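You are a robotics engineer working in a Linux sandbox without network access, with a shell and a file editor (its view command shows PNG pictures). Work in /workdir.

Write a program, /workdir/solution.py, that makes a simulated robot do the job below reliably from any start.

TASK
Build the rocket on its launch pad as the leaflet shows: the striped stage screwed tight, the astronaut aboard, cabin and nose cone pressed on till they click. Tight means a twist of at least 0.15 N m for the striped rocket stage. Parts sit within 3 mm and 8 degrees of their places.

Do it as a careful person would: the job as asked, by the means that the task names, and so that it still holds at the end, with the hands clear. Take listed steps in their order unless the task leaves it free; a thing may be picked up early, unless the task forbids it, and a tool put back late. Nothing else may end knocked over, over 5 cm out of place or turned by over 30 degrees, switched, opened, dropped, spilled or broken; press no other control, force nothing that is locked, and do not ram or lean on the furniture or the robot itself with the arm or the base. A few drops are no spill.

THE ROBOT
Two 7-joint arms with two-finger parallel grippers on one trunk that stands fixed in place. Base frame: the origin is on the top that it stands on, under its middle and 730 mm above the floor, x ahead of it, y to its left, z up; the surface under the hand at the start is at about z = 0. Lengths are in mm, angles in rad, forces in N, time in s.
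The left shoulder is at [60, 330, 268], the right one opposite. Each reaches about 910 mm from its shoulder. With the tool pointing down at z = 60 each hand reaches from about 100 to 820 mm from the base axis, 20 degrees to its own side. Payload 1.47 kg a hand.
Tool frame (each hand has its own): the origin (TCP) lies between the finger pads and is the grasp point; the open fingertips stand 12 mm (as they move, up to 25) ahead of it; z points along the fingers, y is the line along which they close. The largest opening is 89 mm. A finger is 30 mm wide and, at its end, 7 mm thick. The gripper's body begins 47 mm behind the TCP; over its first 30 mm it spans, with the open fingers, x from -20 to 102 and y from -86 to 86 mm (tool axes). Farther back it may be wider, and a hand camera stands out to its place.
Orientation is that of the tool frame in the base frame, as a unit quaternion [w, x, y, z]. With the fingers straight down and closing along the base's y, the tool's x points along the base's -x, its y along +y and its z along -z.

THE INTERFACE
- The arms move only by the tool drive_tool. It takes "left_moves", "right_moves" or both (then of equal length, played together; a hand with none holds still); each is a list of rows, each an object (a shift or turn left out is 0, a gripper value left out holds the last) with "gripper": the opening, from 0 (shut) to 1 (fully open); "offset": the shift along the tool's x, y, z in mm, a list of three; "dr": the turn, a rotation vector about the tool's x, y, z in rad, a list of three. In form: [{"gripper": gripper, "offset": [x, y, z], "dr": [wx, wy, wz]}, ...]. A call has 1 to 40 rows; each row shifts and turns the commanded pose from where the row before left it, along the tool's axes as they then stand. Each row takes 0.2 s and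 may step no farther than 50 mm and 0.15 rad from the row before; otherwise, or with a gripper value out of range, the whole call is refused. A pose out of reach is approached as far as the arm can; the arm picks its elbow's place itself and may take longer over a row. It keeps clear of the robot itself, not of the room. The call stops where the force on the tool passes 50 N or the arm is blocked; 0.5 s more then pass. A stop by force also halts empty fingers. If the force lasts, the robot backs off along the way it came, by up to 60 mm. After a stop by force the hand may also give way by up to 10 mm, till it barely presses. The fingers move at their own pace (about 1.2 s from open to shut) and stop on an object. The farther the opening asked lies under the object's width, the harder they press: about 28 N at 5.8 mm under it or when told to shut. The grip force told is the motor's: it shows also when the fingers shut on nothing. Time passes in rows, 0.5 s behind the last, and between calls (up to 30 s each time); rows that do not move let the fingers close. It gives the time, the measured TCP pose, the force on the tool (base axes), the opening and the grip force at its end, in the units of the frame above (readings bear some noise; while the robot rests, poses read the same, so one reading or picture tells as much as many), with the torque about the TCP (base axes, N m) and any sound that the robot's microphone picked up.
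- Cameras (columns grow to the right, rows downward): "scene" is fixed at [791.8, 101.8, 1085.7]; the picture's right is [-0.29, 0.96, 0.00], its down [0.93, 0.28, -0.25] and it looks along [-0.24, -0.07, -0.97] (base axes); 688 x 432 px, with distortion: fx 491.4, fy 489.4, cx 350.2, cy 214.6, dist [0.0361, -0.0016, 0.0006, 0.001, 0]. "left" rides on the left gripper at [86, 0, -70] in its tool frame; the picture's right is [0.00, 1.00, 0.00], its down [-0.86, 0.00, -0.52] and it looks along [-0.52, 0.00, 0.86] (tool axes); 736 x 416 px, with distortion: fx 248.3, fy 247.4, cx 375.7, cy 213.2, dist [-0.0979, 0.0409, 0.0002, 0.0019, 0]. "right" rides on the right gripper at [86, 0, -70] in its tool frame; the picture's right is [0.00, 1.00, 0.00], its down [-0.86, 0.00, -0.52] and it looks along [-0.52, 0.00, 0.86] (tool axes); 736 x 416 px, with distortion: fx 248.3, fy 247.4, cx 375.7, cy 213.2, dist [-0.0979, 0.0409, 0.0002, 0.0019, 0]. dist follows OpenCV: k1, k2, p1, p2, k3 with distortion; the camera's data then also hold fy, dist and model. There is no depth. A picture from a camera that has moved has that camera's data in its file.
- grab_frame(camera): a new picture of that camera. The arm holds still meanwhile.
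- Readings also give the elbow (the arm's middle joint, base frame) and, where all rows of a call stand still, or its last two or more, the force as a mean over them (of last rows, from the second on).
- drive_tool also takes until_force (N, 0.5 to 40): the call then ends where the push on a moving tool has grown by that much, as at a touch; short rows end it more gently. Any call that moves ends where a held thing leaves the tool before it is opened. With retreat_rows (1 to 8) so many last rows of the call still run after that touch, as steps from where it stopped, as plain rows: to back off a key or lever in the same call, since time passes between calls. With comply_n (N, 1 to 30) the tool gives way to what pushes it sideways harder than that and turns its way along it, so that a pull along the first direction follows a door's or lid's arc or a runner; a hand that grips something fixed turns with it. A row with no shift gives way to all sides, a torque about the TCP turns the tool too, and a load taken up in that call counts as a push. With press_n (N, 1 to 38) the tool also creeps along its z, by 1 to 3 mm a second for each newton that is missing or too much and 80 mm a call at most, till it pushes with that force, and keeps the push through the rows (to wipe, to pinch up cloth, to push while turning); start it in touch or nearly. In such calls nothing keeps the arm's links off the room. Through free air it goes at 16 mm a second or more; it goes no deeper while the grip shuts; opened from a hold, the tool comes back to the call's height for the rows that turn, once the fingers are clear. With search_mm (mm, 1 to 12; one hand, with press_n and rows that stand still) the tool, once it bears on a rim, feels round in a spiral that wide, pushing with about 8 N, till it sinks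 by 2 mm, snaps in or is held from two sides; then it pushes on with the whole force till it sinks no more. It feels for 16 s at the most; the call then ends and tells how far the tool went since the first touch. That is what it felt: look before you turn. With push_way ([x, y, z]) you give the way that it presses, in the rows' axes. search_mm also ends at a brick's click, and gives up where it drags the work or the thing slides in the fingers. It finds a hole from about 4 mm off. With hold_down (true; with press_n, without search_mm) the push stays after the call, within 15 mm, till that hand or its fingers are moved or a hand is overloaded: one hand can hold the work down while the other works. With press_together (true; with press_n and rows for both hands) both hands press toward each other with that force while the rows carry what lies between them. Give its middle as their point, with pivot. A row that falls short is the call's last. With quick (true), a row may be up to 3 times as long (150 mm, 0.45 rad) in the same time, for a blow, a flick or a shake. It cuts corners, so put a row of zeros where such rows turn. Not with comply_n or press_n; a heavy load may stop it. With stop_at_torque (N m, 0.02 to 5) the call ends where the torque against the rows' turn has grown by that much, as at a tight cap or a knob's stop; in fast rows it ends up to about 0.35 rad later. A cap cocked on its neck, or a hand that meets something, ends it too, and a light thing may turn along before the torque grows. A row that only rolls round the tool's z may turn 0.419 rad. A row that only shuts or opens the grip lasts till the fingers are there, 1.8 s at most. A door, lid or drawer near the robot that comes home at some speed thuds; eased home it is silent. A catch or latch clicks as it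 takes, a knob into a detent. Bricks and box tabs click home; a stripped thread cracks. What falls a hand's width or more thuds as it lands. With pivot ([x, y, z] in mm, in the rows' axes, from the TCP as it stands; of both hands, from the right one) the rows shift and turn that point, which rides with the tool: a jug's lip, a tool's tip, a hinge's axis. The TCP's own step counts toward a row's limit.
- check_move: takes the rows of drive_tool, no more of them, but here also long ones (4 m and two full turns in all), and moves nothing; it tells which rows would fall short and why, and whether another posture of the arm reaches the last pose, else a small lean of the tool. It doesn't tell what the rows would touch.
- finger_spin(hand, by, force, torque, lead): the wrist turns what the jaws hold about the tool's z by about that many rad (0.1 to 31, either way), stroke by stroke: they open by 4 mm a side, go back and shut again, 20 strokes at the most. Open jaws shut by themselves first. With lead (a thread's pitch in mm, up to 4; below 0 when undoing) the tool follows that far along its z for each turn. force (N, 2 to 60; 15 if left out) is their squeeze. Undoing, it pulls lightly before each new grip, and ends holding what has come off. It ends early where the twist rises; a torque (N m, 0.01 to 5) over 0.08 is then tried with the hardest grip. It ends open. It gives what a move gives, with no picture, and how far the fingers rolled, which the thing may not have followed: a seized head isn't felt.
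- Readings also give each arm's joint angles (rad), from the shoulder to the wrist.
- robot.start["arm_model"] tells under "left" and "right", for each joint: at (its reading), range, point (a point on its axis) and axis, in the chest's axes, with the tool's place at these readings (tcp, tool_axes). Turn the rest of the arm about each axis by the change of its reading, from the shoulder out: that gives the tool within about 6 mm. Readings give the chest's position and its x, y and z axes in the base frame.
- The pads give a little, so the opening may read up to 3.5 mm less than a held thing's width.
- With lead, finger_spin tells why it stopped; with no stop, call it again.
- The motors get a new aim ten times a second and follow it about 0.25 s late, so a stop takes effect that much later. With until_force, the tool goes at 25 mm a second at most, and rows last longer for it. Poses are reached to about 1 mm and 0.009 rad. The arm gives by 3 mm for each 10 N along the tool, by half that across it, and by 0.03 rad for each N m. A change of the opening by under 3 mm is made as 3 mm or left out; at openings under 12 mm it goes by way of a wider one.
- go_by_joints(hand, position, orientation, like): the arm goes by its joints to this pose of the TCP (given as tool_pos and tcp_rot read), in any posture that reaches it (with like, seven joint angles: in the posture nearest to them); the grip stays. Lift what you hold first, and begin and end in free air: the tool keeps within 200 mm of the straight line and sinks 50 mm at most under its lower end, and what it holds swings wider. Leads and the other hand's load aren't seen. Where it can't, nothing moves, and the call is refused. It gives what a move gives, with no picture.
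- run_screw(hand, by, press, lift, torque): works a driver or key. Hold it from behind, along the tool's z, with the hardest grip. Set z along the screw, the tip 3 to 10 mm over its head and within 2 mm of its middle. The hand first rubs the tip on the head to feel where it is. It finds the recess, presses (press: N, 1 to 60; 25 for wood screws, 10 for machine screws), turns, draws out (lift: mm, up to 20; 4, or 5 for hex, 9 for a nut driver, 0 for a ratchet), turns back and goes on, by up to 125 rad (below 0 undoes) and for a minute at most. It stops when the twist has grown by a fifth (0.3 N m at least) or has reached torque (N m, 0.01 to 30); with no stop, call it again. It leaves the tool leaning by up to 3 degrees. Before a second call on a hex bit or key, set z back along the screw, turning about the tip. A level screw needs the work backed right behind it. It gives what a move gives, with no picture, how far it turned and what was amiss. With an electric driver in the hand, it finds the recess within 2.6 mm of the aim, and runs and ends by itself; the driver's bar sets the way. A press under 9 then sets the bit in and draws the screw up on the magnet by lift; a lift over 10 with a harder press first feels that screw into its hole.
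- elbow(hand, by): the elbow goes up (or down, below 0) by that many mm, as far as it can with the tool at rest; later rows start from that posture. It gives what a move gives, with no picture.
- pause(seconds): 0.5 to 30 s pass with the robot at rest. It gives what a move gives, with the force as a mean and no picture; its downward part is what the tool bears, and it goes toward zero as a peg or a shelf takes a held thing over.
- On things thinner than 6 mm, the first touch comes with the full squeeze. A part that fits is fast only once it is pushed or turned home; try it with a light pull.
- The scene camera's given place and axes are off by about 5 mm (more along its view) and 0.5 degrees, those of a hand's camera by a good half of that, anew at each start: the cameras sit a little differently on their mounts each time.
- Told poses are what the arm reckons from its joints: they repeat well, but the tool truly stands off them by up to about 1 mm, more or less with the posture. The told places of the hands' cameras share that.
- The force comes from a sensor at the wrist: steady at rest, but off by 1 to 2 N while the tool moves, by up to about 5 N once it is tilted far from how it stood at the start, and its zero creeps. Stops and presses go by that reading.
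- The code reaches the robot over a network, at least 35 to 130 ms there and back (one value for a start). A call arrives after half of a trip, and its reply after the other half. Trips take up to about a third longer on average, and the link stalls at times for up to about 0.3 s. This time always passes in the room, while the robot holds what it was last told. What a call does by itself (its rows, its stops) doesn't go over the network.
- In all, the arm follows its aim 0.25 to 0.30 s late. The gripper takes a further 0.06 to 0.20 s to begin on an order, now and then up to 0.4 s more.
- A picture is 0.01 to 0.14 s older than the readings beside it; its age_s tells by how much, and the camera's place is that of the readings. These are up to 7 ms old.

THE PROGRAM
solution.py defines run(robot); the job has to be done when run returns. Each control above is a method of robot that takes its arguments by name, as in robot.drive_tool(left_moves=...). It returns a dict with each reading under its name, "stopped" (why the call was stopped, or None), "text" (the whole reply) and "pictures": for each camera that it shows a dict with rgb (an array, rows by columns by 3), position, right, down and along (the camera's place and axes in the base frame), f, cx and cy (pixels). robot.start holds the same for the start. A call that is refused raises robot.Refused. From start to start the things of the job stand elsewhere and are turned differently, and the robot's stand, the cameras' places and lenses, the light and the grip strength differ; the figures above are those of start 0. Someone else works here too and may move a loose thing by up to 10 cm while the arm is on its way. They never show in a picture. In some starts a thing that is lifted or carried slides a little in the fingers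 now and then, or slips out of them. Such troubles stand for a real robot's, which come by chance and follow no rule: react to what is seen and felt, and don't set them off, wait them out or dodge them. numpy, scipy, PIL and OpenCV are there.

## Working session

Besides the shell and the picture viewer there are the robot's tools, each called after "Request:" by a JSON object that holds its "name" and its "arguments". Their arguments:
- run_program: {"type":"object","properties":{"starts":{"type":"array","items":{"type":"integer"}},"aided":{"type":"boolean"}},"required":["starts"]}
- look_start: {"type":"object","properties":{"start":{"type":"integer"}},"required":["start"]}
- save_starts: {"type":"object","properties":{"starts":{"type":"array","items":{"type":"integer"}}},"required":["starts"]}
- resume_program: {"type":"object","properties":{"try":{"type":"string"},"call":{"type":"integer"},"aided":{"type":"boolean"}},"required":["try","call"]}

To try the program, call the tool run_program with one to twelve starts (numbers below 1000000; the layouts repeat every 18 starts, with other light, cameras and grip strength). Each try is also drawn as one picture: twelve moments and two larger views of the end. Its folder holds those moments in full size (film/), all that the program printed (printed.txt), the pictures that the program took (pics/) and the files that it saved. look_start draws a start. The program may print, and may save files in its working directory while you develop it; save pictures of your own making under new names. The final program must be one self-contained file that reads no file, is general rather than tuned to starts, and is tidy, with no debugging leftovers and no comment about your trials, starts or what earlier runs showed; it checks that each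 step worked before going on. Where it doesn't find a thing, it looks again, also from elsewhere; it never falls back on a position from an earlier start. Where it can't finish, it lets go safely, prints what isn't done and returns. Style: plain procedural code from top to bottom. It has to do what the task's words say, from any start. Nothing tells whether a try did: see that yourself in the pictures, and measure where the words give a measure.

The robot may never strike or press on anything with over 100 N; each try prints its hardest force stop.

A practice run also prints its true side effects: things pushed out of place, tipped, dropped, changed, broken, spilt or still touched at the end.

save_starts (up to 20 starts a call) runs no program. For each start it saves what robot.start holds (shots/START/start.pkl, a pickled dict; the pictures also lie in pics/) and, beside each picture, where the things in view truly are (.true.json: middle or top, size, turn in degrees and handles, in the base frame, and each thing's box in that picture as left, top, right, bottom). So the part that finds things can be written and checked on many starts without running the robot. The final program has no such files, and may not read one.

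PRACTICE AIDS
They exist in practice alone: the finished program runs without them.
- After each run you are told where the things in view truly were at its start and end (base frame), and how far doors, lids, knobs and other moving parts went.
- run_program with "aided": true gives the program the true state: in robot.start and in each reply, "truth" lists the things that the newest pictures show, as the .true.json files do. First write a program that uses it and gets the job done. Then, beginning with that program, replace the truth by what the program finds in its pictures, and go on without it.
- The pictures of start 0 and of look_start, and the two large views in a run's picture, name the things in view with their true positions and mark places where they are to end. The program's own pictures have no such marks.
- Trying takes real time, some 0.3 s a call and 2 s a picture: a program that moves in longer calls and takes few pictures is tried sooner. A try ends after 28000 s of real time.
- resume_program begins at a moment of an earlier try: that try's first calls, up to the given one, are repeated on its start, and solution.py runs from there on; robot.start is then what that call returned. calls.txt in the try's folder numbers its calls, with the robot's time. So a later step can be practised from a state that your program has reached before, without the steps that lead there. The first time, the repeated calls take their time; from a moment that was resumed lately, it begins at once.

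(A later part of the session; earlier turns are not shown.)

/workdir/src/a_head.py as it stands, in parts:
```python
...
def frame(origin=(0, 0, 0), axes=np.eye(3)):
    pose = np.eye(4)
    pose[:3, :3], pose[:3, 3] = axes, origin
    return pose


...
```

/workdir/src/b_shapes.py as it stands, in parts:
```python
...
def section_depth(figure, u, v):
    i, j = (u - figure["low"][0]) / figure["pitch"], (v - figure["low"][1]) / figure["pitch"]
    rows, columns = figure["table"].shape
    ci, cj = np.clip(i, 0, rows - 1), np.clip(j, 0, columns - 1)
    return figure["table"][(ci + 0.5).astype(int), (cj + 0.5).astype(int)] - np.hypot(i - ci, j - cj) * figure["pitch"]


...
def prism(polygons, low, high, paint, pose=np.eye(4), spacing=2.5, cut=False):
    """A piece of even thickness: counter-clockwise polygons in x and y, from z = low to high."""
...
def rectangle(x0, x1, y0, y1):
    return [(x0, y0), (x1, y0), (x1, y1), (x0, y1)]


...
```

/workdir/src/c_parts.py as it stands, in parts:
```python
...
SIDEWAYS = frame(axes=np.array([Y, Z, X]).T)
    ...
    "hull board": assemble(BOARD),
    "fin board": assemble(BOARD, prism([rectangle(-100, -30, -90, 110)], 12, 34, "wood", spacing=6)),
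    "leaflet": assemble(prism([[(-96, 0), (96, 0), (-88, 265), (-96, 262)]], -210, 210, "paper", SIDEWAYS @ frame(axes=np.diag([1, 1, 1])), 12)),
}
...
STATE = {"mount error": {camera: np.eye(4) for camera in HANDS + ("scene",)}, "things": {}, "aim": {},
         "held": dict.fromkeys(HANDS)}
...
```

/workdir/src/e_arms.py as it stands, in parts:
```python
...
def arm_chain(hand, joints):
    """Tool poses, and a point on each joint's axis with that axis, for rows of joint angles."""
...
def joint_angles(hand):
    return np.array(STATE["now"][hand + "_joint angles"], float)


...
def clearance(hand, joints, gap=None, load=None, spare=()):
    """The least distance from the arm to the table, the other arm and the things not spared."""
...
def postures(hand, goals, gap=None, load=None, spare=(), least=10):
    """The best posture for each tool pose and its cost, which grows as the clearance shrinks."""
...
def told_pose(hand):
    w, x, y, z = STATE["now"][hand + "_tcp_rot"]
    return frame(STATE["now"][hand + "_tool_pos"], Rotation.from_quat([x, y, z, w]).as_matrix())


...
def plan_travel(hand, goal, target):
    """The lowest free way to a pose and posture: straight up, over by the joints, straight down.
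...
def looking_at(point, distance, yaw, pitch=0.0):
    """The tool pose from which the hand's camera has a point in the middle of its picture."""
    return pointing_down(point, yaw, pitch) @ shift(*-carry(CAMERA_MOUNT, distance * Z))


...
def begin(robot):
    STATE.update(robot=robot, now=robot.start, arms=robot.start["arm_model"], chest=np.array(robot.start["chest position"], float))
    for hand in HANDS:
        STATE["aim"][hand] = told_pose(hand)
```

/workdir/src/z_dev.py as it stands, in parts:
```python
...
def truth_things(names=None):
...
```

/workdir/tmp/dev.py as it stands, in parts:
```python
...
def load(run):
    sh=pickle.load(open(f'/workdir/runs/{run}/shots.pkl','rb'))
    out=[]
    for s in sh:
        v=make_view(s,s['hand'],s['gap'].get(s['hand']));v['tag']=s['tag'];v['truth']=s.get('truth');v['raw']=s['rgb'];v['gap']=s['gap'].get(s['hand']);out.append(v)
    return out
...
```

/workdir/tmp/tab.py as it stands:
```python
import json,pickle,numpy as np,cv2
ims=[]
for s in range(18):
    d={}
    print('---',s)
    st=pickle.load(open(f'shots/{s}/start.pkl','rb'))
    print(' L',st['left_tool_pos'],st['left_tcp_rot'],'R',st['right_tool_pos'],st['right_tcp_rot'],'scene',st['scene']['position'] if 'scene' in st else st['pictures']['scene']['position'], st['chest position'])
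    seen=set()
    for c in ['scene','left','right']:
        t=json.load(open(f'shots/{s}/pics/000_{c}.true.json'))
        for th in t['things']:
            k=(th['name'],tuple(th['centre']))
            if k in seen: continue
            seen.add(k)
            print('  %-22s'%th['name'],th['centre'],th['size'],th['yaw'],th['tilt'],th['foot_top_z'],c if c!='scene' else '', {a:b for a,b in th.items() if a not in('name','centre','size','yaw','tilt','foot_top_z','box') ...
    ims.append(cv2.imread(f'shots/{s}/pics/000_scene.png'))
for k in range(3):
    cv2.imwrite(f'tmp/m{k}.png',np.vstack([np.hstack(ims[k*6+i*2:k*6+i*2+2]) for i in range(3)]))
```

```bash
cd /workdir; cat src/e_arms.py src/z_dev.py; cat tmp/dev.py
```

```text
# ---------------------------------------------------------------------------------------- arms

class Trouble(Exception):
    """A step that did not work."""


def arm_chain(hand, joints):
    """Tool poses, and a point on each joint's axis with that axis, for rows of joint angles."""
    model = STATE["arms"][hand]
    rotation, origin = np.tile(np.eye(3), (len(joints), 1, 1)), np.tile(STATE["chest"], (len(joints), 1))
    points, axes = [], []
    for point, axis, angle in zip(np.array(model["point"]), unit(model["axis"]), (joints - model["at"]).T):
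        points.append(rotation @ point + origin)
        axes.append(rotation @ axis)
        cross = np.cross(np.eye(3), axis)
        rotation = rotation @ (np.eye(3) + np.sin(angle)[:, None, None] * cross + (1 - np.cos(angle))[:, None, None] * (cross @ cross))
        origin = points[-1] - rotation @ point
    tools = np.tile(np.eye(4), (len(joints), 1, 1))
    tools[:, :3, :3], tools[:, :3, 3] = rotation @ np.array(model["tool_axes"]).T, rotation @ model["tcp"] + origin
    return tools, np.stack(points, 1), np.stack(axes, 1)


def solve_joints(hand, goals, joints, rounds=30):
    """Joint angles for tool poses, from first guesses whose third joint stays. Also gives how
    awkward each posture is: infinite if it misses its goal or lies at a limit or a singularity."""
    joints, free = joints.copy(), [0, 1, 3, 4, 5, 6]
    for _ in range(rounds):
        tools, points, axes = arm_chain(hand, joints)
        miss = np.hstack([(goals - tools)[:, :3, 3] / 300, turn_vector(goals[:, :3, :3] @ tools[:, :3, :3].transpose(0, 2, 1))])
        slopes = np.concatenate([np.cross(axes, tools[:, None, :3, 3] - points) / 300, axes], 2)[:, free]
        step = np.linalg.solve(slopes @ slopes.transpose(0, 2, 1) + 2e-3 * np.eye(6), slopes @ miss[..., None])[..., 0]
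        joints[:, free] += step * np.minimum(1, 0.5 / (np.abs(step).max(1, keepdims=True) + 1e-9))
    joints[:, ::2] = wrap(joints[:, ::2])
    low, high = np.array(STATE["arms"][hand]["range"]).T
    room = np.minimum(joints - low, high - joints).min(1)
    agility = np.linalg.svd(slopes, compute_uv=False)[:, -1]
    cost = (0.6 * np.abs(joints[:, 2]) + 0.25 * np.abs(joints[:, 4]) + 0.1 * joints[:, 6] ** 2 + 4 * np.maximum(0.6 - room, 0)
            + 12 * np.maximum(0.25 - agility, 0) + np.maximum(450 - points[:, 3, 2], 0) / 150)
    return joints, np.where((np.abs(miss).max(1) < 2e-3) & (room > 0.1) & (agility > 0.08) & (joints[:, 3] > 0.5), cost, np.inf)


def joint_angles(hand):
    return np.array(STATE["now"][hand + "_joint angles"], float)


def finger_gap(hand):
    return STATE["now"][hand + "_finger_gap"]


def arm_balls(hand, joints, gap, load=None):
    """Centres and radii of balls that cover the arm, its hand and a load, for rows of joint angles."""
    tools, points, _ = arm_chain(hand, joints)
    balls = hand_balls(gap)
    if load:
        spots = carry(load[1], load[0]["spots"])
        balls = np.vstack([balls, np.c_[spots, np.ones(len(spots))][::len(spots) // 40 + 1]])
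    centres, radii = [balls[:, :3] @ tools[:, :3, :3].transpose(0, 2, 1) + tools[:, None, :3, 3]], [balls[:, 3]]
    for first, last, radius, shares in ((1, 2, 80, (0.4, 0.7, 1)), (3, 4, 78, (0, 0.25, 0.5, 0.75)), (4, 6, 62, (0, 0.5)), (6, 6, 52, (0,))):
        centres.append(points[:, None, first] + np.array(shares)[:, None] * (points[:, None, last] - points[:, None, first]))
        radii.append(np.full(len(shares), radius))
    return np.concatenate(centres, 1), np.concatenate(radii)


def clearance(hand, joints, gap=None, load=None, spare=()):
    """The least distance from the arm to the table, the other arm and the things not spared."""
    centres, radii = arm_balls(hand, joints, finger_gap(hand) if gap is None else gap, load)
    least = (centres[..., 2] - radii * np.where(radii > 50, 1.6, 1)).min(1)
    for name, thing in STATE["things"].items():
        if name not in spare and name not in STATE["held"].values():
            local = carry(inverse(thing["pose"]), centres)
            near = np.linalg.norm(local - thing["shape"]["middle"], axis=-1) < thing["shape"]["radius"] + radii + 60
            distance = np.full(near.shape, 200.0)
            distance[near] = -depth(thing["shape"], local[near])
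            least = np.minimum(least, (distance - radii).min(1))
    other = HANDS[hand == "left"]
    theirs, sizes = arm_balls(other, joint_angles(other)[None], finger_gap(other))
    for centre, size in zip(theirs[0, sizes > 6], sizes[sizes > 6]):
        least = np.minimum(least, (np.linalg.norm(centres - centre, axis=-1) - radii - size - 15).min(1))
    return least


def postures(hand, goals, gap=None, load=None, spare=(), least=10):
    """The best posture for each tool pose and its cost, which grows as the clearance shrinks."""
    goals = np.array(goals)
    model = STATE["arms"][hand]
    wrists = goals[:, :3, 3] - 220 * goals[:, :3, 2] - STATE["chest"] - model["point"][0]
    bearing = np.arctan2(wrists[:, 1], wrists[:, 0]) * model["axis"][0][2]
    best, costs = np.zeros((len(goals), 7)), np.full(len(goals), np.inf)
    for elbow, roll, bend in ((0, 0, 1.2), (0, 0, -0.8), (0, 1.4, 1.1), (0, -1.4, 1.1), (0.7, 0.5, 1.2), (-0.7, -0.5, 1.2),
                              (0.7, -1, 1), (-0.7, 1, 1)):
        open_ = np.flatnonzero(costs > 1.0)
        if len(open_) == 0:
            break
        seeds = np.tile([0, 0.3, elbow, 1.9, roll, bend, 0.0], (len(open_), 1))
        seeds[:, 0] = bearing[open_] - elbow
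        twist = arm_chain(hand, seeds)[0][:, :3, :3].transpose(0, 2, 1) @ goals[open_, :3, :3]
        seeds[:, 6] = np.arctan2(twist[:, 1, 0] - twist[:, 0, 1], twist[:, 0, 0] + twist[:, 1, 1]) * np.sign(np.dot(model["axis"][6], model["tool_axes"][2]))
        joints, cost = solve_joints(hand, goals[open_], seeds)
        good = cost < costs[open_]
        if good.any():
            room = clearance(hand, joints[good], gap, load, spare)
            cost[good] += np.where(room < least, np.inf, np.maximum(least + 12 - room, 0) / 8)
        better = cost < costs[open_]
        best[open_[better]], costs[open_[better]] = joints[better], cost[better]
    return best, costs


def between(start, end, shares):
    """Poses on the straight way from one pose to another."""
    twist = turn_vector(end[:3, :3] @ start[:3, :3].T)
    return np.array([frame(start[:3, 3] + s * (end - start)[:3, 3], turn(s * twist) @ start[:3, :3]) for s in shares])


def straight_way(hand, joints, end):
    """The postures along a straight move of the tool, or None if the arm can't follow it."""
    start = arm_chain(hand, joints[None])[0][0]
    count = int(np.linalg.norm((end - start)[:3, 3]) / 12) + 2
    way, cost = solve_joints(hand, between(start, end, np.linspace(0, 1, count + 1)[1:]), np.tile(joints, (count, 1)), 12)
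    return way if np.isfinite(cost).all() and np.abs(np.diff(np.vstack([joints, way]), axis=0)).max() < 0.35 else None


def act(control, **arguments):
    STATE["now"] = getattr(STATE["robot"], control)(**arguments)
    return STATE["now"]


def told_pose(hand):
    w, x, y, z = STATE["now"][hand + "_tcp_rot"]
    return frame(STATE["now"][hand + "_tool_pos"], Rotation.from_quat([x, y, z, w]).as_matrix())


def drive(hand, goal, pace=40.0, **options):
    """Moves the tool straight to a pose, by pace mm a row. Gives the reply."""
    start = STATE["aim"][hand]
    count = int(max(np.linalg.norm((goal - start)[:3, 3]) / pace, np.linalg.norm(turn_vector(goal[:3, :3].T @ start[:3, :3])) / 0.12)) + 1
    way = between(start, goal, np.linspace(0, 1, count + 1))
    steps = [inverse(a) @ b for a, b in zip(way, way[1:])]
    rows = [{"offset": step[:3, 3].tolist(), "dr": turn_vector(step[:3, :3]).tolist()} for step in steps]
    for first in range(0, count, 40):
        reply = act("drive_tool", **{hand + "_moves": rows[first:first + 40]}, **options)
        if reply["stopped"]:
            break
    told = told_pose(hand)
    line = unit((goal - start)[:3, 3])
    if reply["stopped"] and "on the row's line" in reply["stopped"]:
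        share = line @ (told - start)[:3, 3] / (np.linalg.norm((goal - start)[:3, 3]) + 1e-9)
        STATE["aim"][hand] = between(start, goal, [share])[0]
    elif reply["stopped"] or np.linalg.norm((told - goal)[:3, 3]) > 3 or "press_n" in options or "comply_n" in options:
        STATE["aim"][hand] = told
    else:
        STATE["aim"][hand] = goal
    return reply


def set_gap(hand, gap):
    """Opens or shuts the fingers. Gives the opening that they come to."""
    act("drive_tool", **{hand + "_moves": [{"gripper": float(np.clip(gap / FULL_GAP, 0, 1))}]})
    return finger_gap(hand)


def load_of(hand):
    name = STATE["held"][hand]
    return name and (STATE["things"][name]["shape"], STATE["things"][name]["in hand"])


def plan_travel(hand, goal, target):
    """The lowest free way to a pose and posture: straight up, over by the joints, straight down.
    Gives the poses and postures between the legs."""
    start, joints, load = STATE["aim"][hand], joint_angles(hand), load_of(hand)
    ends = clearance(hand, np.array([joints, target]), load=load)
    for margin in (22, 8):
        for height in (0, *range(int(min(start[2, 3], goal[2, 3])) + 25, 480, 25)):
            over = [shift(z=max(height - pose[2, 3], 0)) @ pose for pose in (start, goal)]
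            legs = [straight_way(hand, q, top) if top[2, 3] > pose[2, 3] else q[None]
                    for q, pose, top in zip((joints, target), (start, goal), over)]
            if any(leg is None or clearance(hand, leg, load=load).min() < min(end, margin) - 2 for leg, end in zip(legs, ends)):
                continue
            across = np.linspace(legs[0][-1], legs[1][-1], int(np.abs(legs[0][-1] - legs[1][-1]).max() / 0.04) + 3)
            if clearance(hand, across, load=load).min() >= margin:
                return over, legs[1][-1]
    return None


def travel(hand, goal, target=None):
    """Takes the hand to a pose through free air."""
    if target is None:
        (target,), (cost,) = postures(hand, [goal], load=load_of(hand), least=2)
        if not np.isfinite(cost):
            raise Trouble(f"the {hand} hand can't reach {goal[:3, 3].round()}")
    plan = plan_travel(hand, goal, target)
    if plan is None:
        raise Trouble(f"the {hand} hand has no free way to {goal[:3, 3].round()}")
    (first, second), posture = plan
    if first[2, 3] > STATE["aim"][hand][2, 3]:
        drive(hand, first)
    x, y, z, w = Rotation.from_matrix(second[:3, :3]).as_quat().tolist()
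    reply = act("go_by_joints", hand=hand, position=second[:3, 3].tolist(), orientation=[w, x, y, z], like=posture.tolist())
    STATE["aim"][hand] = told_pose(hand) if reply["stopped"] else second
    if not reply["stopped"] and second[2, 3] > goal[2, 3]:
        reply = drive(hand, goal)
    if reply["stopped"] or np.linalg.norm((told_pose(hand) - goal)[:3, 3]) > 4:
        raise Trouble(f"the {hand} hand did not get there: {reply['stopped']}")


def pointing_down(position, yaw, pitch=0.0):
    """A tool pose whose camera looks along the heading yaw; pitch raises the camera's side."""
    return shift(*position) @ spin(yaw) @ spin(np.pi + pitch, Y)


def looking_at(point, distance, yaw, pitch=0.0):
    """The tool pose from which the hand's camera has a point in the middle of its picture."""
    return pointing_down(point, yaw, pitch) @ shift(*-carry(CAMERA_MOUNT, distance * Z))


def snap(camera):
    picture = STATE["robot"].grab_frame(camera=camera)["pictures"][camera]
    return make_view(picture, camera, finger_gap(camera) if camera in HANDS else None)


def begin(robot):
    STATE.update(robot=robot, now=robot.start, arms=robot.start["arm_model"], chest=np.array(robot.start["chest position"], float))
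    for hand in HANDS:
        STATE["aim"][hand] = told_pose(hand)


# ---- development wrapper (not part of the final program)
import pickle, time as _time, traceback
np.set_printoptions(precision=2, suppress=True, linewidth=200)
_SHOTS = []
_snap = snap
def snap(camera, tag=''):
    r = STATE["robot"].grab_frame(camera=camera); pic = r["pictures"][camera]
    import sys
    _SHOTS.append(dict(pic, tag=tag or sys._getframe(1).f_code.co_name, hand=camera, gap={h: finger_gap(h) for h in HANDS}, truth=r.get('truth'),
                       things={n: t['pose'].copy() for n, t in STATE['things'].items()}, held=dict(STATE['held']), time=STATE['now']['time_s'],
                       cal={k: v.copy() for k, v in STATE['mount error'].items()}, aim={h: told_pose(h) for h in HANDS}))
    if r.get('truth'): STATE['truth'] = r['truth']
    return make_view(pic, camera, finger_gap(camera) if camera in HANDS else None)
_act = act
def act(control, **a):
    r = _act(control, **a)
    h = a.get('hand') or ('left' if 'left_moves' in a else 'right')
    extra = [l for l in r['text'].split('\n') if not l.startswith(('time_s', 'left_', 'right_', 'chest', 'left joints', 'right joints', 'hardest', 'stops so'))]
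    if extra or VERBOSE:
        print('   .', r['time_s'], control, h, {k: v for k, v in a.items() if 'moves' not in k and k not in ('hand', 'position', 'orientation', 'like')} or '', r[h + '_tool_pos'], 'F', r[h + '_wrist_force'], 'gap', r[h + '_finger_gap'], ' | '.join(extra)[:330])
    return r
VERBOSE = False
def truth_things(names=None):
    fins = 0
    for t in STATE['robot'].start['truth']:
        n = t['name']; kind = [k for k, w in dict(pad='pad', nozzle='nozzle', tail='tail', ring='locking', fin='rocket fin', astronaut='astro', stage='stage', cabin='cabin', nose='nose', leaflet='leaflet').items() if w in n] or [n]
        kind = kind[0]
        if kind not in SHAPES or (names and kind not in names): continue
        s = SHAPES[kind]; name = kind
        if kind == 'fin': fins += 1; name = f'fin {fins}'
        pose = shift(*t['centre']) @ spin(np.radians(t['yaw'])) @ shift(*-s['middle'])
        STATE['things'][name] = dict(kind=kind, shape=s, pose=pose, tilt=t['tilt'])
_run = run
def run(robot):
    t0 = _time.time(); c0 = _time.process_time()
    try: _run(robot)
    finally:
        pickle.dump(_SHOTS, open('shots.pkl', 'wb'))
        print('real', round(_time.time() - t0), 'cpu', round(_time.process_time() - c0), 'pictures', len(_SHOTS))
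import pickle,time,sys
import glob
for f in sorted(glob.glob('/workdir/src/[a-m]_*.py')): exec(compile(open(f).read(),f,'exec'))
np.set_printoptions(precision=2,suppress=True,linewidth=170)
def load(run):
    sh=pickle.load(open(f'/workdir/runs/{run}/shots.pkl','rb'))
    out=[]
    for s in sh:
        v=make_view(s,s['hand'],s['gap'].get(s['hand']));v['tag']=s['tag'];v['truth']=s.get('truth');v['raw']=s['rgb'];v['gap']=s['gap'].get(s['hand']);out.append(v)
    return out
def truth(v,name):
    return [t for t in v['truth'] if name in t['name']]
def draw(v,things,size=330,half=None,others=(),at=None,label=''):
    shape,pose=things[0]
    c=project(v,carry(pose,shape['middle']) if at is None else np.array(at,float))
    if half is None: half=np.abs(project(v,carry(pose,shape['corners']))-c).max()*1.25
    k=size/(2*half)
    M=np.array([[k,0,size/2-k*c[0]],[0,k,size/2-k*c[1]]])
    im=cv2.warpAffine(np.ascontiguousarray(v['raw'][...,::-1]),M,(size,size),flags=cv2.INTER_CUBIC)
    for shape,pose in things:
        P,T=seen_outline(v,shape,pose,others)
        if len(P)==0: continue
        g,d,cl=match_edges(v,P,T,2)
        for p,dd,cc in zip(project(v,P)@M[:,:2].T+M[:,2],d,cl):
            cv2.circle(im,(int(p[0]*16),int(p[1]*16)),14,(0,255,0) if abs(dd)<.8 and cc>.3 else (255,0,255),-1,cv2.LINE_AA,4)
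    cv2.putText(im,label,(2,12),0,.42,(0,255,255),1)
    return im
def sheet(ims,cols=4,out='/workdir/tmp/a.png'):
    ims=list(ims)
    while len(ims)%cols: ims.append(np.zeros_like(ims[0]))
    cv2.imwrite(out,np.vstack([np.hstack(ims[i:i+cols]) for i in range(0,len(ims),cols)]))
def dimfit(build,par,groups,fixed=(),cams=False,reaches=(5,4,3,2,2,1.5,1.5),slack=(20,20,20,.5,.5,.5),others=(),psl=2.,vsl=.3):
    """groups: list of [pose, views]; par dict"""
    names=[k for k in par if k not in fixed];p0=dict(par)
    for reach in reaches:
        shape=build(**par);pert=[build(**dict(par,**{k:par[k]+.03})) for k in names]
        nv=sum(len(g[1]) for g in groups)
        n=len(names)+6*len(groups)+12+3*nv;Js=[];rs=[];iv=0;rr=[]
        for gi,(pose,views) in enumerate(groups):
            mid=carry(pose,shape['middle'])
            for v in views:
                P,T=seen_outline(v,shape,pose,others);iv+=1
                if len(P)<5: continue
                g,d,cl=match_edges(v,P,T,reach);w=cl/(1+(d/(.4*reach))**2)/.6;rr.append(d[cl>.3])
                J=np.zeros((len(P),n));eye=carry(inverse(pose),camera_pose(v)[:3,3]);L=carry(inverse(pose),P)
                for k,sp in enumerate(pert):
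                    Q,TQ=outline(sp,eye);D=((L[:,None]-Q[None])**2).sum(-1);j=D.argmin(1)
                    dd=Q[j]-L;dd-=TQ[j]*(dd*TQ[j]).sum(1,keepdims=True);dd[np.linalg.norm(dd,axis=1)>.1]=0
                    J[:,k]=((dd@pose[:3,:3].T)*g).sum(1)/.03
                o=len(names)+6*gi;J[:,o:o+6]=np.c_[g,np.cross(P-mid,g)]
                Cp=camera_pose(v);o=len(names)+6*len(groups)+6*(v['camera']=='right')
                J[:,o:o+6]=-np.c_[g@Cp[:3,:3],np.cross(P-Cp[:3,3],g)@Cp[:3,:3]]
                o=n-3*nv+3*(iv-1);J[:,o:o+3]=g
                Js.append(J*w[:,None]);rs.append(d*w)
        sl=np.r_[[psl]*len(names),list(slack)*len(groups),([5,5,5,.01,.01,.01] if cams else [1e-6]*6)*2,[vsl]*(3*nv)]
        Js.append(np.diag(1/sl));rs.append(np.zeros(n))
        x=np.linalg.lstsq(np.vstack(Js),np.concatenate(rs),rcond=None)[0]
        for k,nm in enumerate(names): par[nm]+=x[k]
        for gi,g in enumerate(groups):
            o=len(names)+6*gi;g[0]=moved(g[0],x[o:o+6],carry(g[0],shape['middle']))
        for i,h in enumerate(HANDS):
            o=len(names)+6*len(groups)+6*i;STATE['mount error'][h]=STATE['mount error'][h]@frame(x[o:o+3],turn(x[o+3:o+6]))
    print({k:round(float(v),2) for k,v in par.items()},'mad px',round(float(np.median(np.abs(np.concatenate(rr)))),3),'view shifts rms',x[n-3*nv:].reshape(-1,3).std(0))
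    for pose,_ in groups: print('  pose',pose[:3,3],'axis',pose[:3,2].round(3),'yaw',round(np.degrees(heading(pose[:3,0])),1))
    if cams:
        for h in HANDS: print(h,STATE['mount error'][h][:3,3],turn_vector(STATE['mount error'][h][:3,:3])*1000)
    return build(**par)
def plane(v,o,u,w,ur,vr,ppm=5,st=10):
    a=np.arange(ur[0],ur[1],1/ppm);b=np.arange(vr[1],vr[0],-1/ppm)
    m=project(v,np.array(o,float)+a[None,:,None]*np.array(u)+b[:,None,None]*np.array(w)).astype(np.float32)
    im=cv2.remap(np.ascontiguousarray(v['raw'][...,::-1]),m[...,0],m[...,1],cv2.INTER_CUBIC)
    for a in range(int(np.ceil(ur[0]/st))*st,ur[1],st):
        x=int((a-ur[0])*ppm);cv2.putText(im,str(a),(x+1,10),0,.35,(0,255,255),1);im[::8,x]=(0,255,255)
    for b in range(int(np.ceil(vr[0]/st))*st,vr[1],st):
        y=min(int((vr[1]-b)*ppm),len(im)-1);cv2.putText(im,str(b),(1,y-1),0,.35,(0,255,255),1);im[y,::8]=(0,255,255)
    return im
def sideview(v,o,ax=Z,z0=-10):
    d=np.array(o)-camera_pose(v)[:3,3];u=unit(np.cross(d,ax))
    return plane(v,o,u,ax,(-38,38),(z0,z0+76))
def topview(v,o,yaw=0):
    return plane(v,o,level(np.radians(yaw)),level(np.radians(yaw+90)),(-38,38),(-38,38))
```

View /workdir/start0/pics/000_scene.png

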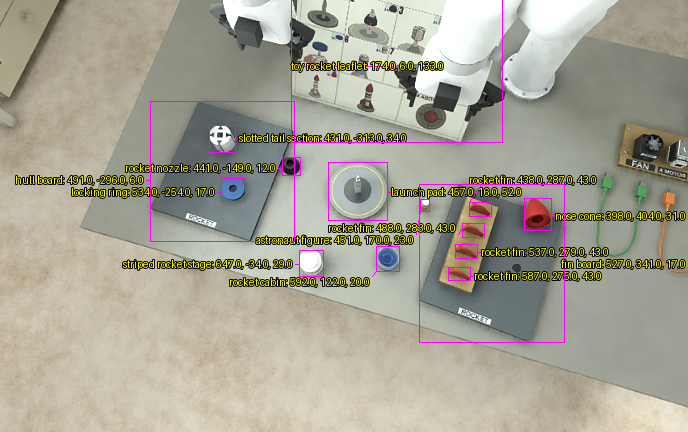

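```bash
cd /workdir; python3 tmp/tab.py | head -80; cat shots/0/pics/*scene*.true.json | head -c 3500; ls shots/0 shots/0/pics; cat tmp/t7.py; cat src/x1.py
```

```text
--- 0
 L [368.0, 133.2, 325.8] [0.0, 0.0, 1.0, 0.0] R [349.6, -176.2, 332.5] [0.0, 0.0, 1.0, 0.0] scene [ 791.8  101.8 1085.7] [-0.0, -0.0, 268.0]
  launch pad             [457.0, 16.0, 52.0] [136.0, 136.0, 104.0] 115.0 0 [0.0, 104.0]  
  rocket nozzle          [441.0, -149.0, 12.0] [42.0, 40.0, 24.0] -55.0 0 [0.0, 24.0]  
  slotted tail section   [431.0, -313.0, 34.0] [48.0, 48.0, 44.0] -164.0 0 [12.0, 56.0]  
  locking ring           [534.0, -254.0, 17.0] [52.0, 49.0, 10.0] 102.0 0 [12.0, 22.0]  
  rocket fin             [587.0, 275.0, 43.0] [45.0, 9.0, 60.0] 85.0 2 [12.0, 73.0]  
  rocket fin             [537.0, 279.0, 43.0] [45.0, 9.0, 60.0] 85.0 2 [12.0, 73.0]  
  rocket fin             [488.0, 283.0, 43.0] [45.0, 9.0, 60.0] 85.0 2 [12.0, 73.0]  
  rocket fin             [438.0, 287.0, 43.0] [45.0, 9.0, 60.0] 85.0 2 [12.0, 73.0]  
  astronaut figure       [451.0, 170.0, 23.0] [18.0, 18.0, 46.0] -25.0 0 [0.0, 46.0]  
  striped rocket stage   [647.0, -34.0, 29.0] [48.0, 48.0, 57.0] 164.0 0 [0.0, 57.0]  
  rocket cabin           [592.0, 122.0, 20.0] [48.0, 48.0, 40.0] 91.0 0 [0.0, 40.0]  
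  nose cone              [398.0, 404.0, 31.0] [55.0, 55.0, 69.0] -147.0 115 [-12.0, 74.0]  
  toy rocket leaflet     [174.0, 6.0, 133.0] [420.0, 193.0, 265.0] 89.0 0 [0.0, 265.0]  
  hull board             [491.0, -296.0, 6.0] [240.0, 280.0, 12.0] 88.0 0 [0.0, 12.0]  
  fin board              [527.0, 341.0, 17.0] [240.0, 280.0, 34.0] 85.0 0 [0.0, 34.0]  
--- 1
 L [383.9, 78.6, 289.5] [0.0, 0.0, 1.0, 0.0] R [490.7, -349.9, 275.3] [0.0, 0.0, 1.0, 0.0] scene [ 796.1  109.1 1041.5] [0.0, -0.1, 268.0]
  launch pad             [413.0, -106.0, 52.0] [136.0, 136.0, 104.0] 90.0 0 [0.0, 104.0]  
  rocket nozzle          [576.0, -184.0, 12.0] [42.0, 40.0, 24.0] -126.0 0 [0.0, 24.0]  
  slotted tail section   [418.0, -293.0, 34.0] [48.0, 48.0, 44.0] 110.0 0 [12.0, 56.0]  
  locking ring           [392.0, -397.0, 17.0] [52.0, 49.0, 10.0] -137.0 0 [12.0, 22.0]  
  rocket fin             [532.0, 169.0, 43.0] [45.0, 9.0, 60.0] 84.0 2 [12.0, 73.0]  
  rocket fin             [482.0, 175.0, 43.0] [45.0, 9.0, 60.0] 84.0 2 [12.0, 73.0]  
  rocket fin             [433.0, 180.0, 43.0] [45.0, 9.0, 60.0] 84.0 2 [12.0, 73.0]  
  rocket fin             [383.0, 186.0, 43.0] [45.0, 9.0, 60.0] 84.0 2 [12.0, 73.0]  
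  astronaut figure       [418.0, 54.0, 23.0] [18.0, 18.0, 46.0] -31.0 0 [0.0, 46.0]  
  striped rocket stage   [652.0, -162.0, 29.0] [48.0, 48.0, 57.0] 15.0 0 [0.0, 57.0]  
  rocket cabin           [588.0, 253.0, 32.0] [48.0, 48.0, 40.0] 165.0 0 [12.0, 52.0]  
  nose cone              [509.0, 89.0, 20.0] [55.0, 55.0, 69.0] 131.0 115 [-23.0, 62.0]  
  hull board             [481.0, -398.0, 6.0] [240.0, 280.0, 12.0] 87.0 0 [0.0, 12.0]  
  toy rocket leaflet     [169.0, -41.0, 133.0] [420.0, 193.0, 265.0] 94.0 0 [0.0, 265.0]  
  fin board              [474.0, 237.0, 17.0] [240.0, 280.0, 34.0] 84.0 0 [0.0, 34.0]  
--- 2
 L [361.3, 150.8, 321.8] [-0.001, -0.001, 1.0, -0.001] R [549.6, -329.8, 321.7] [0.0, 0.0, 1.0, 0.0] scene [ 759.5  -67.6 1086.8] [0.1, -0.1, 268.1]
  launch pad             [467.0, 58.0, 52.0] [136.0, 136.0, 104.0] 106.0 0 [0.0, 104.0]  
  rocket nozzle          [639.0, 80.0, 12.0] [42.0, 40.0, 24.0] 82.0 0 [0.0, 24.0]  
  slotted tail section   [501.0, -87.0, 22.0] [48.0, 48.0, 44.0] -122.0 0 [0.0, 44.0]  
  locking ring           [374.0, -225.0, 12.0] [52.0, 49.0, 10.0] 178.0 17 [-1.0, 26.0]  
  rocket fin             [536.0, 248.0, 43.0] [45.0, 9.0, 60.0] 92.0 2 [12.0, 73.0]  
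  rocket fin             [486.0, 246.0, 43.0] [45.0, 9.0, 60.0] 92.0 2 [12.0, 73.0]  
  rocket fin             [436.0, 245.0, 43.0] [45.0, 9.0, 60.0] 92.0 2 [12.0, 73.0]  
  rocket fin             [386.0, 243.0, 43.0] [45.0, 9.0, 60.0] 92.0 2 [12.0, 73.0]  
  astronaut figure       [345.0, 127.0, 23.0] [18.0, 18.0, 46.0] -146.0 0 [0.0, 46.0]  
  striped rocket stage   [657.0, -90.0, 29.0] [48.0, 48.0, 57.0] 80.0 0 [0.0, 57.0]  
  rocket cabin           [540.0, 316.0, 32.0] [48.0, 48.0, 40.0] 71.0 0 [12.0, 52.0]  
  nose cone              [369.0, 438.0, 27.0] [55.0, 55.0, 69.0] -178.0 91 [-11.0, 64.0]  
  hull board             [520.0, -290.0, 6.0] [240.0, 280.0, 12.0] 79.0 0 [0.0, 12.0]  
  toy rocket leaflet     [172.0, 18.0, 133.0] [420.0, 193.0, 265.0] 94.0 0 [0.0, 265.0]  
  fin board              [469.0, 307.0, 17.0] [240.0, 280.0, 34.0] 92.0 0 [0.0, 34.0]  
--- 3
 L [373.3, 119.8, 329.0] [-0.001, -0.001, 1.0, 0.0] R [405.8, -222.1, 326.1] [0.0, 0.0, 1.0, -0.001] scene [ 938.7  199.1 1383.6] [0.1, 0.1, 268.0]
  launch pad             [476.0, -67.0, 52.0] [136.0, 136.0, 104.0] 122.0 0 [0.0, 104.0]  
  rocket nozzle          [342.0, -379.0, 20.0] [42.0, 40.0, 24.0] -135.0 25 [-3.0, 43.0]  
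  slotted tail section   [543.0, -371.0, 34.0] [48.0, 48.0, 44.0] 164.0 0 [12.0, 56.0]  
  locking ring           [620.0, -80.0, 5.0] [52.0, 49.0, 10.0] 105.0 0 [0.0, 10.0]  
  rocket fin             [575.0, 179.0, 43.0] [45.0, 9.0, 60.0] 86.0 2 [12.0, 73.0]  
  rocket fin             [525.0, 183.0, 43.0] [45.0, 9.0, 60.0] 86.0 2 [12.0, 73.0]  
  rocket fin             [475.0, 187.0, 43.0] [45.0, 9.0, 60.0] 86.0 2 [12.0, 73.0]  
  rocket fin             [425.0, 190.0, 43.0] [45.0, 9.0, 60.0] 86.0 2 [12.0, 73.0]  
  astronaut figure       [484.0, 80.0, 23.0] [18.0, 18.0, 46.0] -83.0 0 [0.0, 46.0]  
  striped rocket stage   [477.0, -271.0, 41.0] [48.0, 48.0, 57.0] 11.0 0 [12.0, 69.0]  
  rocket cabin           [562.0, 100.0, 26.0] [48.0, 48.0, 40.0] -144.0 18 [-3.0, 56.0]  
  nose cone              [599.0, 268.0, 31.0] [55.0, 55.0, 69.0] -154.0 115 [-8.0, 71.0]  
  toy rocket leaflet     [218.0, -83.0, 133.0] [420.0, 193.0, 265.0] 91.0 0 [0.0, 265.0]  
  hull board             [493.0, -332.0, 6.0] [240.0, 280.0, 12.0] 90.0 0 [0.0, 12.0]  
  fin board              [515.0, 245.0, 17.0] [240.0, 280.0, 34.0] 86.0 0 [0.0, 34.0]  
--- 4
 L [439.0, 147.5, 265.5] [0.0, 0.0, 1.0, 0.0] R [425.5, -184.2, 294.2] [0.001, 0.001, 1.0, -0.001] scene [ 820.3 -105.9 1034.5] [-0.0, 0.1, 267.9]
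  launch pad             [421.0, -41.0, 52.0] [136.0, 136.0, 104.0] 7.0 0 [0.0, 104.0]  
  rocket nozzle          [388.0, -250.0, 20.0] [42.0, 40.0, 24.0] -145.0 27 [-4.0, 43.0]  
  slotted tail section   [541.0, -355.0, 34.0] [48.0, 48.0, 44.0] -113.0 0 [12.0, 56.0]  
  locking ring           [634.0, -102.0, 5.0] [52.0, 49.0, 10.0] -31.0 0 [0.0, 10.0]  
  rocket fin             [587.0, 174.0, 43.0] [45.0, 9.0, 60.0] 93.0 2 [12.0, 73.0]  
  rocket fin             [537.0, 171.0, 43.0] [45.0, 9.0, 60.0] 93.0 2 [12.0, 73.0]  
  rocket fin             [487.0, 168.0, 43.0] [45.0, 9.0, 60.0] 93.0 2 [12.0, 73.0]  
  rocket fin             [437.0, 166.0, 43.0] [45.0, 9.0, 60.0] 93.0 2 [12.0, 73.0]  
  astronaut figure       [335.0, 164.0, 23.0] [18.0, 18.0, 46.0] 118.0 0 [0.0, 46.0]  
  striped rocket stage   [535.0, -197.0, 29.0] [48.0, 48.0, 57.0] 26.0 0 [0.0, 57.0]  
{"time_s": 0.0, "things": [{"name": "launch pad", "centre": [457.0, 16.0, 52.0], "size": [136.0, 136.0, 104.0], "yaw": 115.0, "tilt": 0, "foot_top_z": [0.0, 104.0], "box": [328, 162, 387, 220]}, {"name": "rocket nozzle", "centre": [441.0, -149.0, 12.0], "size": [42.0, 40.0, 24.0], "yaw": -55.0, "tilt": 0, "foot_top_z": [0.0, 24.0], "box": [282, 157, 300, 175]}, {"name": "slotted tail section", "centre": [431.0, -313.0, 34.0], "size": [48.0, 48.0, 44.0], "yaw": -164.0, "tilt": 0, "foot_top_z": [12.0, 56.0], "box": [209, 125, 235, 152]}, {"name": "locking ring", "centre": [534.0, -254.0, 17.0], "size": [52.0, 49.0, 10.0], "yaw": 102.0, "tilt": 0, "foot_top_z": [12.0, 22.0], "box": [221, 178, 245, 201]}, {"name": "rocket fin", "centre": [587.0, 275.0, 43.0], "size": [45.0, 9.0, 60.0], "yaw": 85.0, "tilt": 2, "foot_top_z": [12.0, 73.0], "box": [448, 267, 470, 280]}, {"name": "rocket fin", "centre": [537.0, 279.0, 43.0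], "size": [45.0, 9.0, 60.0], "yaw": 85.0, "tilt": 2, "foot_top_z": [12.0, 73.0], "box": [455, 244, 477, 258]}, {"name": "rocket fin", "centre": [488.0, 283.0, 43.0], "size": [45.0, 9.0, 60.0], "yaw": 85.0, "tilt": 2, "foot_top_z": [12.0, 73.0], "box": [462, 223, 484, 237]}, {"name": "rocket fin", "centre": [438.0, 287.0, 43.0], "size": [45.0, 9.0, 60.0], "yaw": 85.0, "tilt": 2, "foot_top_z": [12.0, 73.0], "box": [469, 202, 491, 216]}, {"name": "astronaut figure", "centre": [451.0, 170.0, 23.0], "size": [18.0, 18.0, 46.0], "yaw": -25.0, "tilt": 0, "foot_top_z": [0.0, 46.0], "box": [420, 199, 429, 211]}, {"name": "striped rocket stage", "centre": [647.0, -34.0, 29.0], "size": [48.0, 48.0, 57.0], "yaw": 164.0, "tilt": 0, "foot_top_z": [0.0, 57.0], "box": [299, 250, 323, 276]}, {"name": "rocket cabin", "centre": [592.0, 122.0, 20.0], "size": [48.0, 48.0, 40.0], "yaw": 91.0, "tilt": 0, "foot_top_z": [0.0, 40.0], "box": [376, 246, 399, 271]}, {"name": "nose cone", "centre": [398.0, 404.0, 31.0], "size": [55.0, 55.0, 69.0], "yaw": -147.0, "tilt": 115, "foot_top_z": [-12.0, 74.0], "box": [524, 198, 551, 230]}, {"name": "toy rocket leaflet", "centre": [174.0, 6.0, 133.0], "size": [420.0, 193.0, 265.0], "yaw": 89.0, "tilt": 0, "foot_top_z": [0.0, 265.0], "box": [291, -6, 502, 142]}, {"name": "hull board", "centre": [491.0, -296.0, 6.0], "size": [240.0, 280.0, 12.0], "yaw": 88.0, "tilt": 0, "foot_top_z": [0.0, 12.0], "box": [150, 101, 294, 241]}, {"name": "fin board", "centre": [527.0, 341.0, 17.0], "size": [240.0, 280.0, 34.0], "yaw": 85.0, "tilt": 0, "foot_top_z": [0.0, 34.0], "box": [419, 184, 564, 342]}]}shots/0:
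pics
start.pkl

shots/0/pics:
000_left.json
000_left.png
000_left.true.json
000_right.json
000_right.png
000_right.true.json
000_scene.json
000_scene.png
000_scene.true.json
exec(open('/workdir/tmp/dev.py').read())
sh=load('005_start0');s4=load('004_start0')
STATE['mount error']=pickle.load(open('cal0.pkl','rb'))
def fb(x0,x1,y0,y1,h): return assemble(BOARD,prism([rectangle(x0,x1,y0,y1)],12,h,'wood',spacing=6))
vs=[s4[i] for i in (10,11,12,13,14,15)]+[sh[i] for i in (36,45,54,60)]
G=[[shift(527,341,0)@spin(np.radians(85)),vs]]
dimfit(fb,dict(x0=-96,x1=-26,y0=-90,y1=110,h=34),G,reaches=(8,5,3,2,2),slack=(5,5,1,1e-4,1e-4,.1))
print(inverse(G[0][0])@np.array([584.79,251.67,14,1]))
def lf(w,a,b,h): return assemble(prism([[(-96,0),(96,0),(b,h),(-96,a)]],-w,w,'paper',SIDEWAYS,12))
G=[[shift(174,6,0)@spin(np.radians(89)),s4[:5]+[sh[9]]]]
s=dimfit(lf,dict(w=210,a=3,b=88,h=265),G,reaches=(12,8,5,3,2,2),slack=(5,5,1,1e-4,1e-4,.1))
sheet([draw(v,[(s,G[0][0])],400,half=330) for v in (s4[0],s4[3],sh[9])],3)
MOUNT=np.array([[0,1,0],[-.8559,0,-.5172],[-.5172,0,.8559]])
def main(robot):
    h='left'
    t0=time.time()
    jump(h,[560,60,150],ori(180))
    print('real',time.time()-t0)
    cp,cR=np.array([560,60,150.]),ori(180)
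    def tp(n):
        t0=time.time()
        s=shot(h,'t');A=np.array([s['right'],s['down'],s['along']]);R=A.T@MOUNT;p=s['position']-R@[86,0,-70]
        q,Q=pose(h);jp,jR=fk(h,S['r'][h+'_joint angles'])[:2]
        f=lambda X:Rot.from_matrix(X@cR.T).as_rotvec()*1000
        print('%-12s'%n,'cam',p-cp,f(R),'read',q-cp,f(Q).round(1),'fk',jp-cp,f(jR).round(1),round(time.time()-t0,1))
    tp('start')
    for rows in [[{}]]*2+[[{'offset':[.3,0,0]}]]*7+[[{'offset':[0,0,5]}]]*4+[[{'offset':[0,0,-5]},{},{},{}]]*3+[[{'offset':[0,0,.5]}]*10]*2+[[{'dr':[0,0,.005]}]]*4+[[{'dr':[0,0,.1]}]]*3+[[{'offset':[0,30,0]}],[{'offset':[0,-30,0]}]]*2:
        upd(robot.drive_tool(left_moves=rows))
        for r in rows:
            cp=cp+cR@np.array(r.get('offset',[0,0,0]));cR=cR@rv(r.get('dr',[0,0,0]))
        tp(str(list(rows[0].values())).replace(' ','')+str(len(rows)))
    upd(robot.pause(seconds=2));tp('pause')
    for g in (89,70,50,30,10,0):
        move(h,[650,40,32],ori(180));grip(h,g);shot(h,'fing')
        r=move(h,[650,40,5],ori(180),step=1,until_force=3)
        print('TOUCH',g,r['left_tool_pos'],r['left_wrist_force'],r['stopped'])
    print(r['text'])
    move(h,[650,40,145],ori(180))Traceback (most recent call last):
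  File "/workdir/tmp/tab.py", line 7, in <module>
    print(' L',st['left_tool_pos'],st['left_tcp_rot'],'R',st['right_tool_pos'],st['right_tcp_rot'],'scene',st['scene']['position'] if 'scene' in st else st['pictures']['scene']['position'], st['chest position'])
    ~~~~~^^^^^^^^^^^^^^^^^^^^^^^^^^^^^^^^^^^^^^^^^^^^^^^^^^^^^^^^^^^^^^^^^^^^^^^^^^^^^^^^^^^^^^^^^^^^^^^^^^^^^^^^^^^^^^^^^^^^^^^^^^^^^^^^^^^^^^^^^^^^^^^^^^^^^^^^^^^^^^^^^^^^^^^^^^^^^^^^^^^^^^^^^^^^^^^^^^^^^^^^^^
BrokenPipeError: [Errno 32] Broken pipe
```

```bash
cd /workdir; python3 - <<'E'
import re
s=open('src/c_parts.py').read()
s=s.replace("rectangle(-100, -30, -90, 110)","rectangle(-95, -25, -90, 110)")
s=s.replace('''prism([[(-96, 0), (96, 0), (-88, 265), (-96, 262)]], -210, 210, "paper", SIDEWAYS @ frame(axes=np.diag([1, 1, 1])), 12)''','''prism([[(-96, 0), (96, 0), (87, 263), (-96, 5)]], -211, 211, "paper", SIDEWAYS, 12)''')
open('src/c_parts.py','w').write(s)
s=open('src/b_shapes.py').read()
s=s.replace('''    return figure["table"][(ci + 0.5).astype(int), (cj + 0.5).astype(int)] - np.hypot(i - ci, j - cj) * figure["pitch"]''','''    inner, beyond = figure["table"][(ci + 0.5).astype(int), (cj + 0.5).astype(int)], np.hypot(i - ci, j - cj) * figure["pitch"]
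    return np.where(beyond > 0, -np.hypot(inner, beyond), inner)''')
open('src/b_shapes.py','w').write(s)
E
cat > tmp/t8.py <<'E'
exec(open('/workdir/tmp/dev.py').read())
import json
class R: pass
def fake(n):
    r=R();r.start=pickle.load(open(f'/workdir/shots/{n}/start.pkl','rb'))
    r.start['truth']=json.load(open(f'/workdir/shots/{n}/pics/000_scene.true.json'))['things']
    return r
src=open('/workdir/src/z_dev.py').read()
exec(src[src.index('def truth_things'):src.index('_run = run')])
if __name__=='__main__':
  for n in (0,14):
    STATE['things'].clear();begin(fake(n));truth_things()
    print(list(STATE['things']))
    for h in HANDS:
        print(h,arm_chain(h,joint_angles(h)[None])[0][0][:3,3],told_pose(h)[:3,3],clearance(h,joint_angles(h)[None]))
        pad=STATE['things']['pad']['pose'][:3,3]
        t=time.time()
        goals=[looking_at(pad+40*Z,230,a,p) for p in (0,.4) for a in np.arange(12)*np.pi/6]
        q,c=postures(h,goals);print(c,time.time()-t)
        t=time.time();k=np.argmin(c);p=plan_travel(h,goals[k],q[k]);print(q[k],p and [o[:3,3] for o in p[0]],time.time()-t)
E
python3 tmp/t8.py; python3 -c "
import pickle;s=pickle.load(open('/workdir/shots/0/start.pkl','rb'));print(s['arm_model'])"
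```

```text
['pad', 'nozzle', 'tail', 'ring', 'fin 1', 'fin 2', 'fin 3', 'fin 4', 'astronaut', 'stage', 'cabin', 'nose', 'leaflet', 'hull board', 'fin board']
left [368.29 132.87 326.55] [368.  133.2 325.8] [118.63]
[0.59 0.36 0.19 0.07 0.01 0.   0.04 0.13 0.27 0.48 1.88 3.17 1.03 0.6  0.48 0.34 0.15 0.29 0.26 0.81  inf 3.34 2.46 2.64] 0.10295653343200684
[0.66 0.29 0.   1.86 0.   1.   0.14] [array([368. , 133.2, 325.8]), array([485.43,  -0.24, 166.66])] 0.011441946029663086
right [ 349.51 -176.32  332.47] [ 349.6 -176.2  332.5] [118.63]
[ inf  inf 3.08 0.5  0.29 0.14 0.06 1.03  inf  inf  inf  inf 1.01 2.51  inf  inf  inf  inf  inf 0.19 0.13 0.32 0.46 0.59] 0.11977338790893555
[ 0.68  0.33  0.    1.8  -0.    1.01  0.68] [array([ 349.6, -176.2,  332.5]), array([489.84,  16.24, 241.  ])] 0.2947206497192383
['pad', 'nozzle', 'tail', 'ring', 'fin 1', 'fin 2', 'fin 3', 'fin 4', 'astronaut', 'stage', 'cabin', 'nose', 'leaflet', 'hull board', 'fin board']
left [368.62 133.23 352.4 ] [368.6 133.1 352.7] [55.8]
[0.59 0.36 0.19 0.07 0.01 0.   0.04 0.12 0.26 0.47 1.43 2.68 1.63 0.64 0.51 0.38 0.84 1.17 0.66 0.44 0.57 0.98 2.33 3.12] 0.09545302391052246
[ 0.65 -0.01  0.    2.24 -0.    0.91  0.12] [array([368.6, 133.1, 352.7]), array([413.78,  63.64, 166.66])] 0.01104116439819336
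right [ 550.35 -331.11  216.23] [ 550.1 -331.   216.3] [120.]
[ inf  inf  inf  inf  inf  inf  inf  inf  inf  inf  inf  inf  inf  inf  inf  inf  inf  inf  inf  inf 0.82 0.85 2.17  inf] 0.1296396255493164
[ 0.89 -0.02  0.    2.4   0.17  0.37 -0.3 ] None 0.36601877212524414
{'left': {'at': [1.06884, -0.42516, -0.4023, 2.13646, -0.16406, 1.4022, -2.41501], 'range': [[-3.05433, 3.05433], [-2.02458, 2.05949], [-3.05433, 3.05433], [-0.05236, 3.15905], [-3.05433, 3.05433], [-1.65806, 3.10669], [-3.05433, 3.05433]], 'point': [[60.0, 330.0, 0.0], [60.0, 330.0, 0.0], [1.9, 435.9, 267.0], [41.1, 407.2, 286.9], [311.4, 183.8, 304.7], [311.4, 183.8, 304.7], [368.1, 133.3, 207.7]], 'axis': [[0.0, 0.0, -1.0], [0.8766, 0.4811, 0.0], [0.1984, -0.3615, -0.911], [0.6351, 0.7554, -0.1615], [-0.7366, 0.6552, 0.1679], [0.6645, 0.7473, -0.0004], [0.0003, 0.0003, 1.0]], 'slides': [False, False, False, False, False, False, False], 'tcp': [368.1, 133.2, 57.9], 'tool_axes': [[-1.0, 0.0003, 0.0003], [0.0003, 1.0, -0.0003], [-0.0003, -0.0003, -1.0]]}, 'right': {'at': [1.07076, -0.57962, -0.42813, 2.21273, -0.23091, 1.46852, -2.41187], 'range': [[-3.05433, 3.05433], [-2.02458, 2.05949], [-3.05433, 3.05433], [-0.05236, 3.15905], [-3.05433, 3.05433], [-1.65806, 3.10669], [-3.05433, 3.05433]], 'point': [[60.0, -330.0, 0.0], [60.0, -330.0, 0.0], [-16.9, -470.8, 245.2], [21.3, -446.2, 271.3], [292.8, -227.1, 311.5], [292.8, -227.1, 311.5], [349.4, -176.4, 214.5]], 'axis': [[0.0, 0.0, 1.0], [-0.8776, 0.4795, 0.0], [-0.2626, -0.4807, 0.8366], [-0.6319, 0.741, 0.2274], [0.7413, 0.6634, -0.1019], [-0.6669, 0.7452, -0.0002], [0.0004, 0.0, -1.0]], 'slides': [False, False, False, False, False, False, False], 'tcp': [349.5, -176.4, 64.7], 'tool_axes': [[-1.0, -0.0003, -0.0004], [-0.0003, 1.0, 0.0], [0.0004, 0.0, -1.0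]]}}
```

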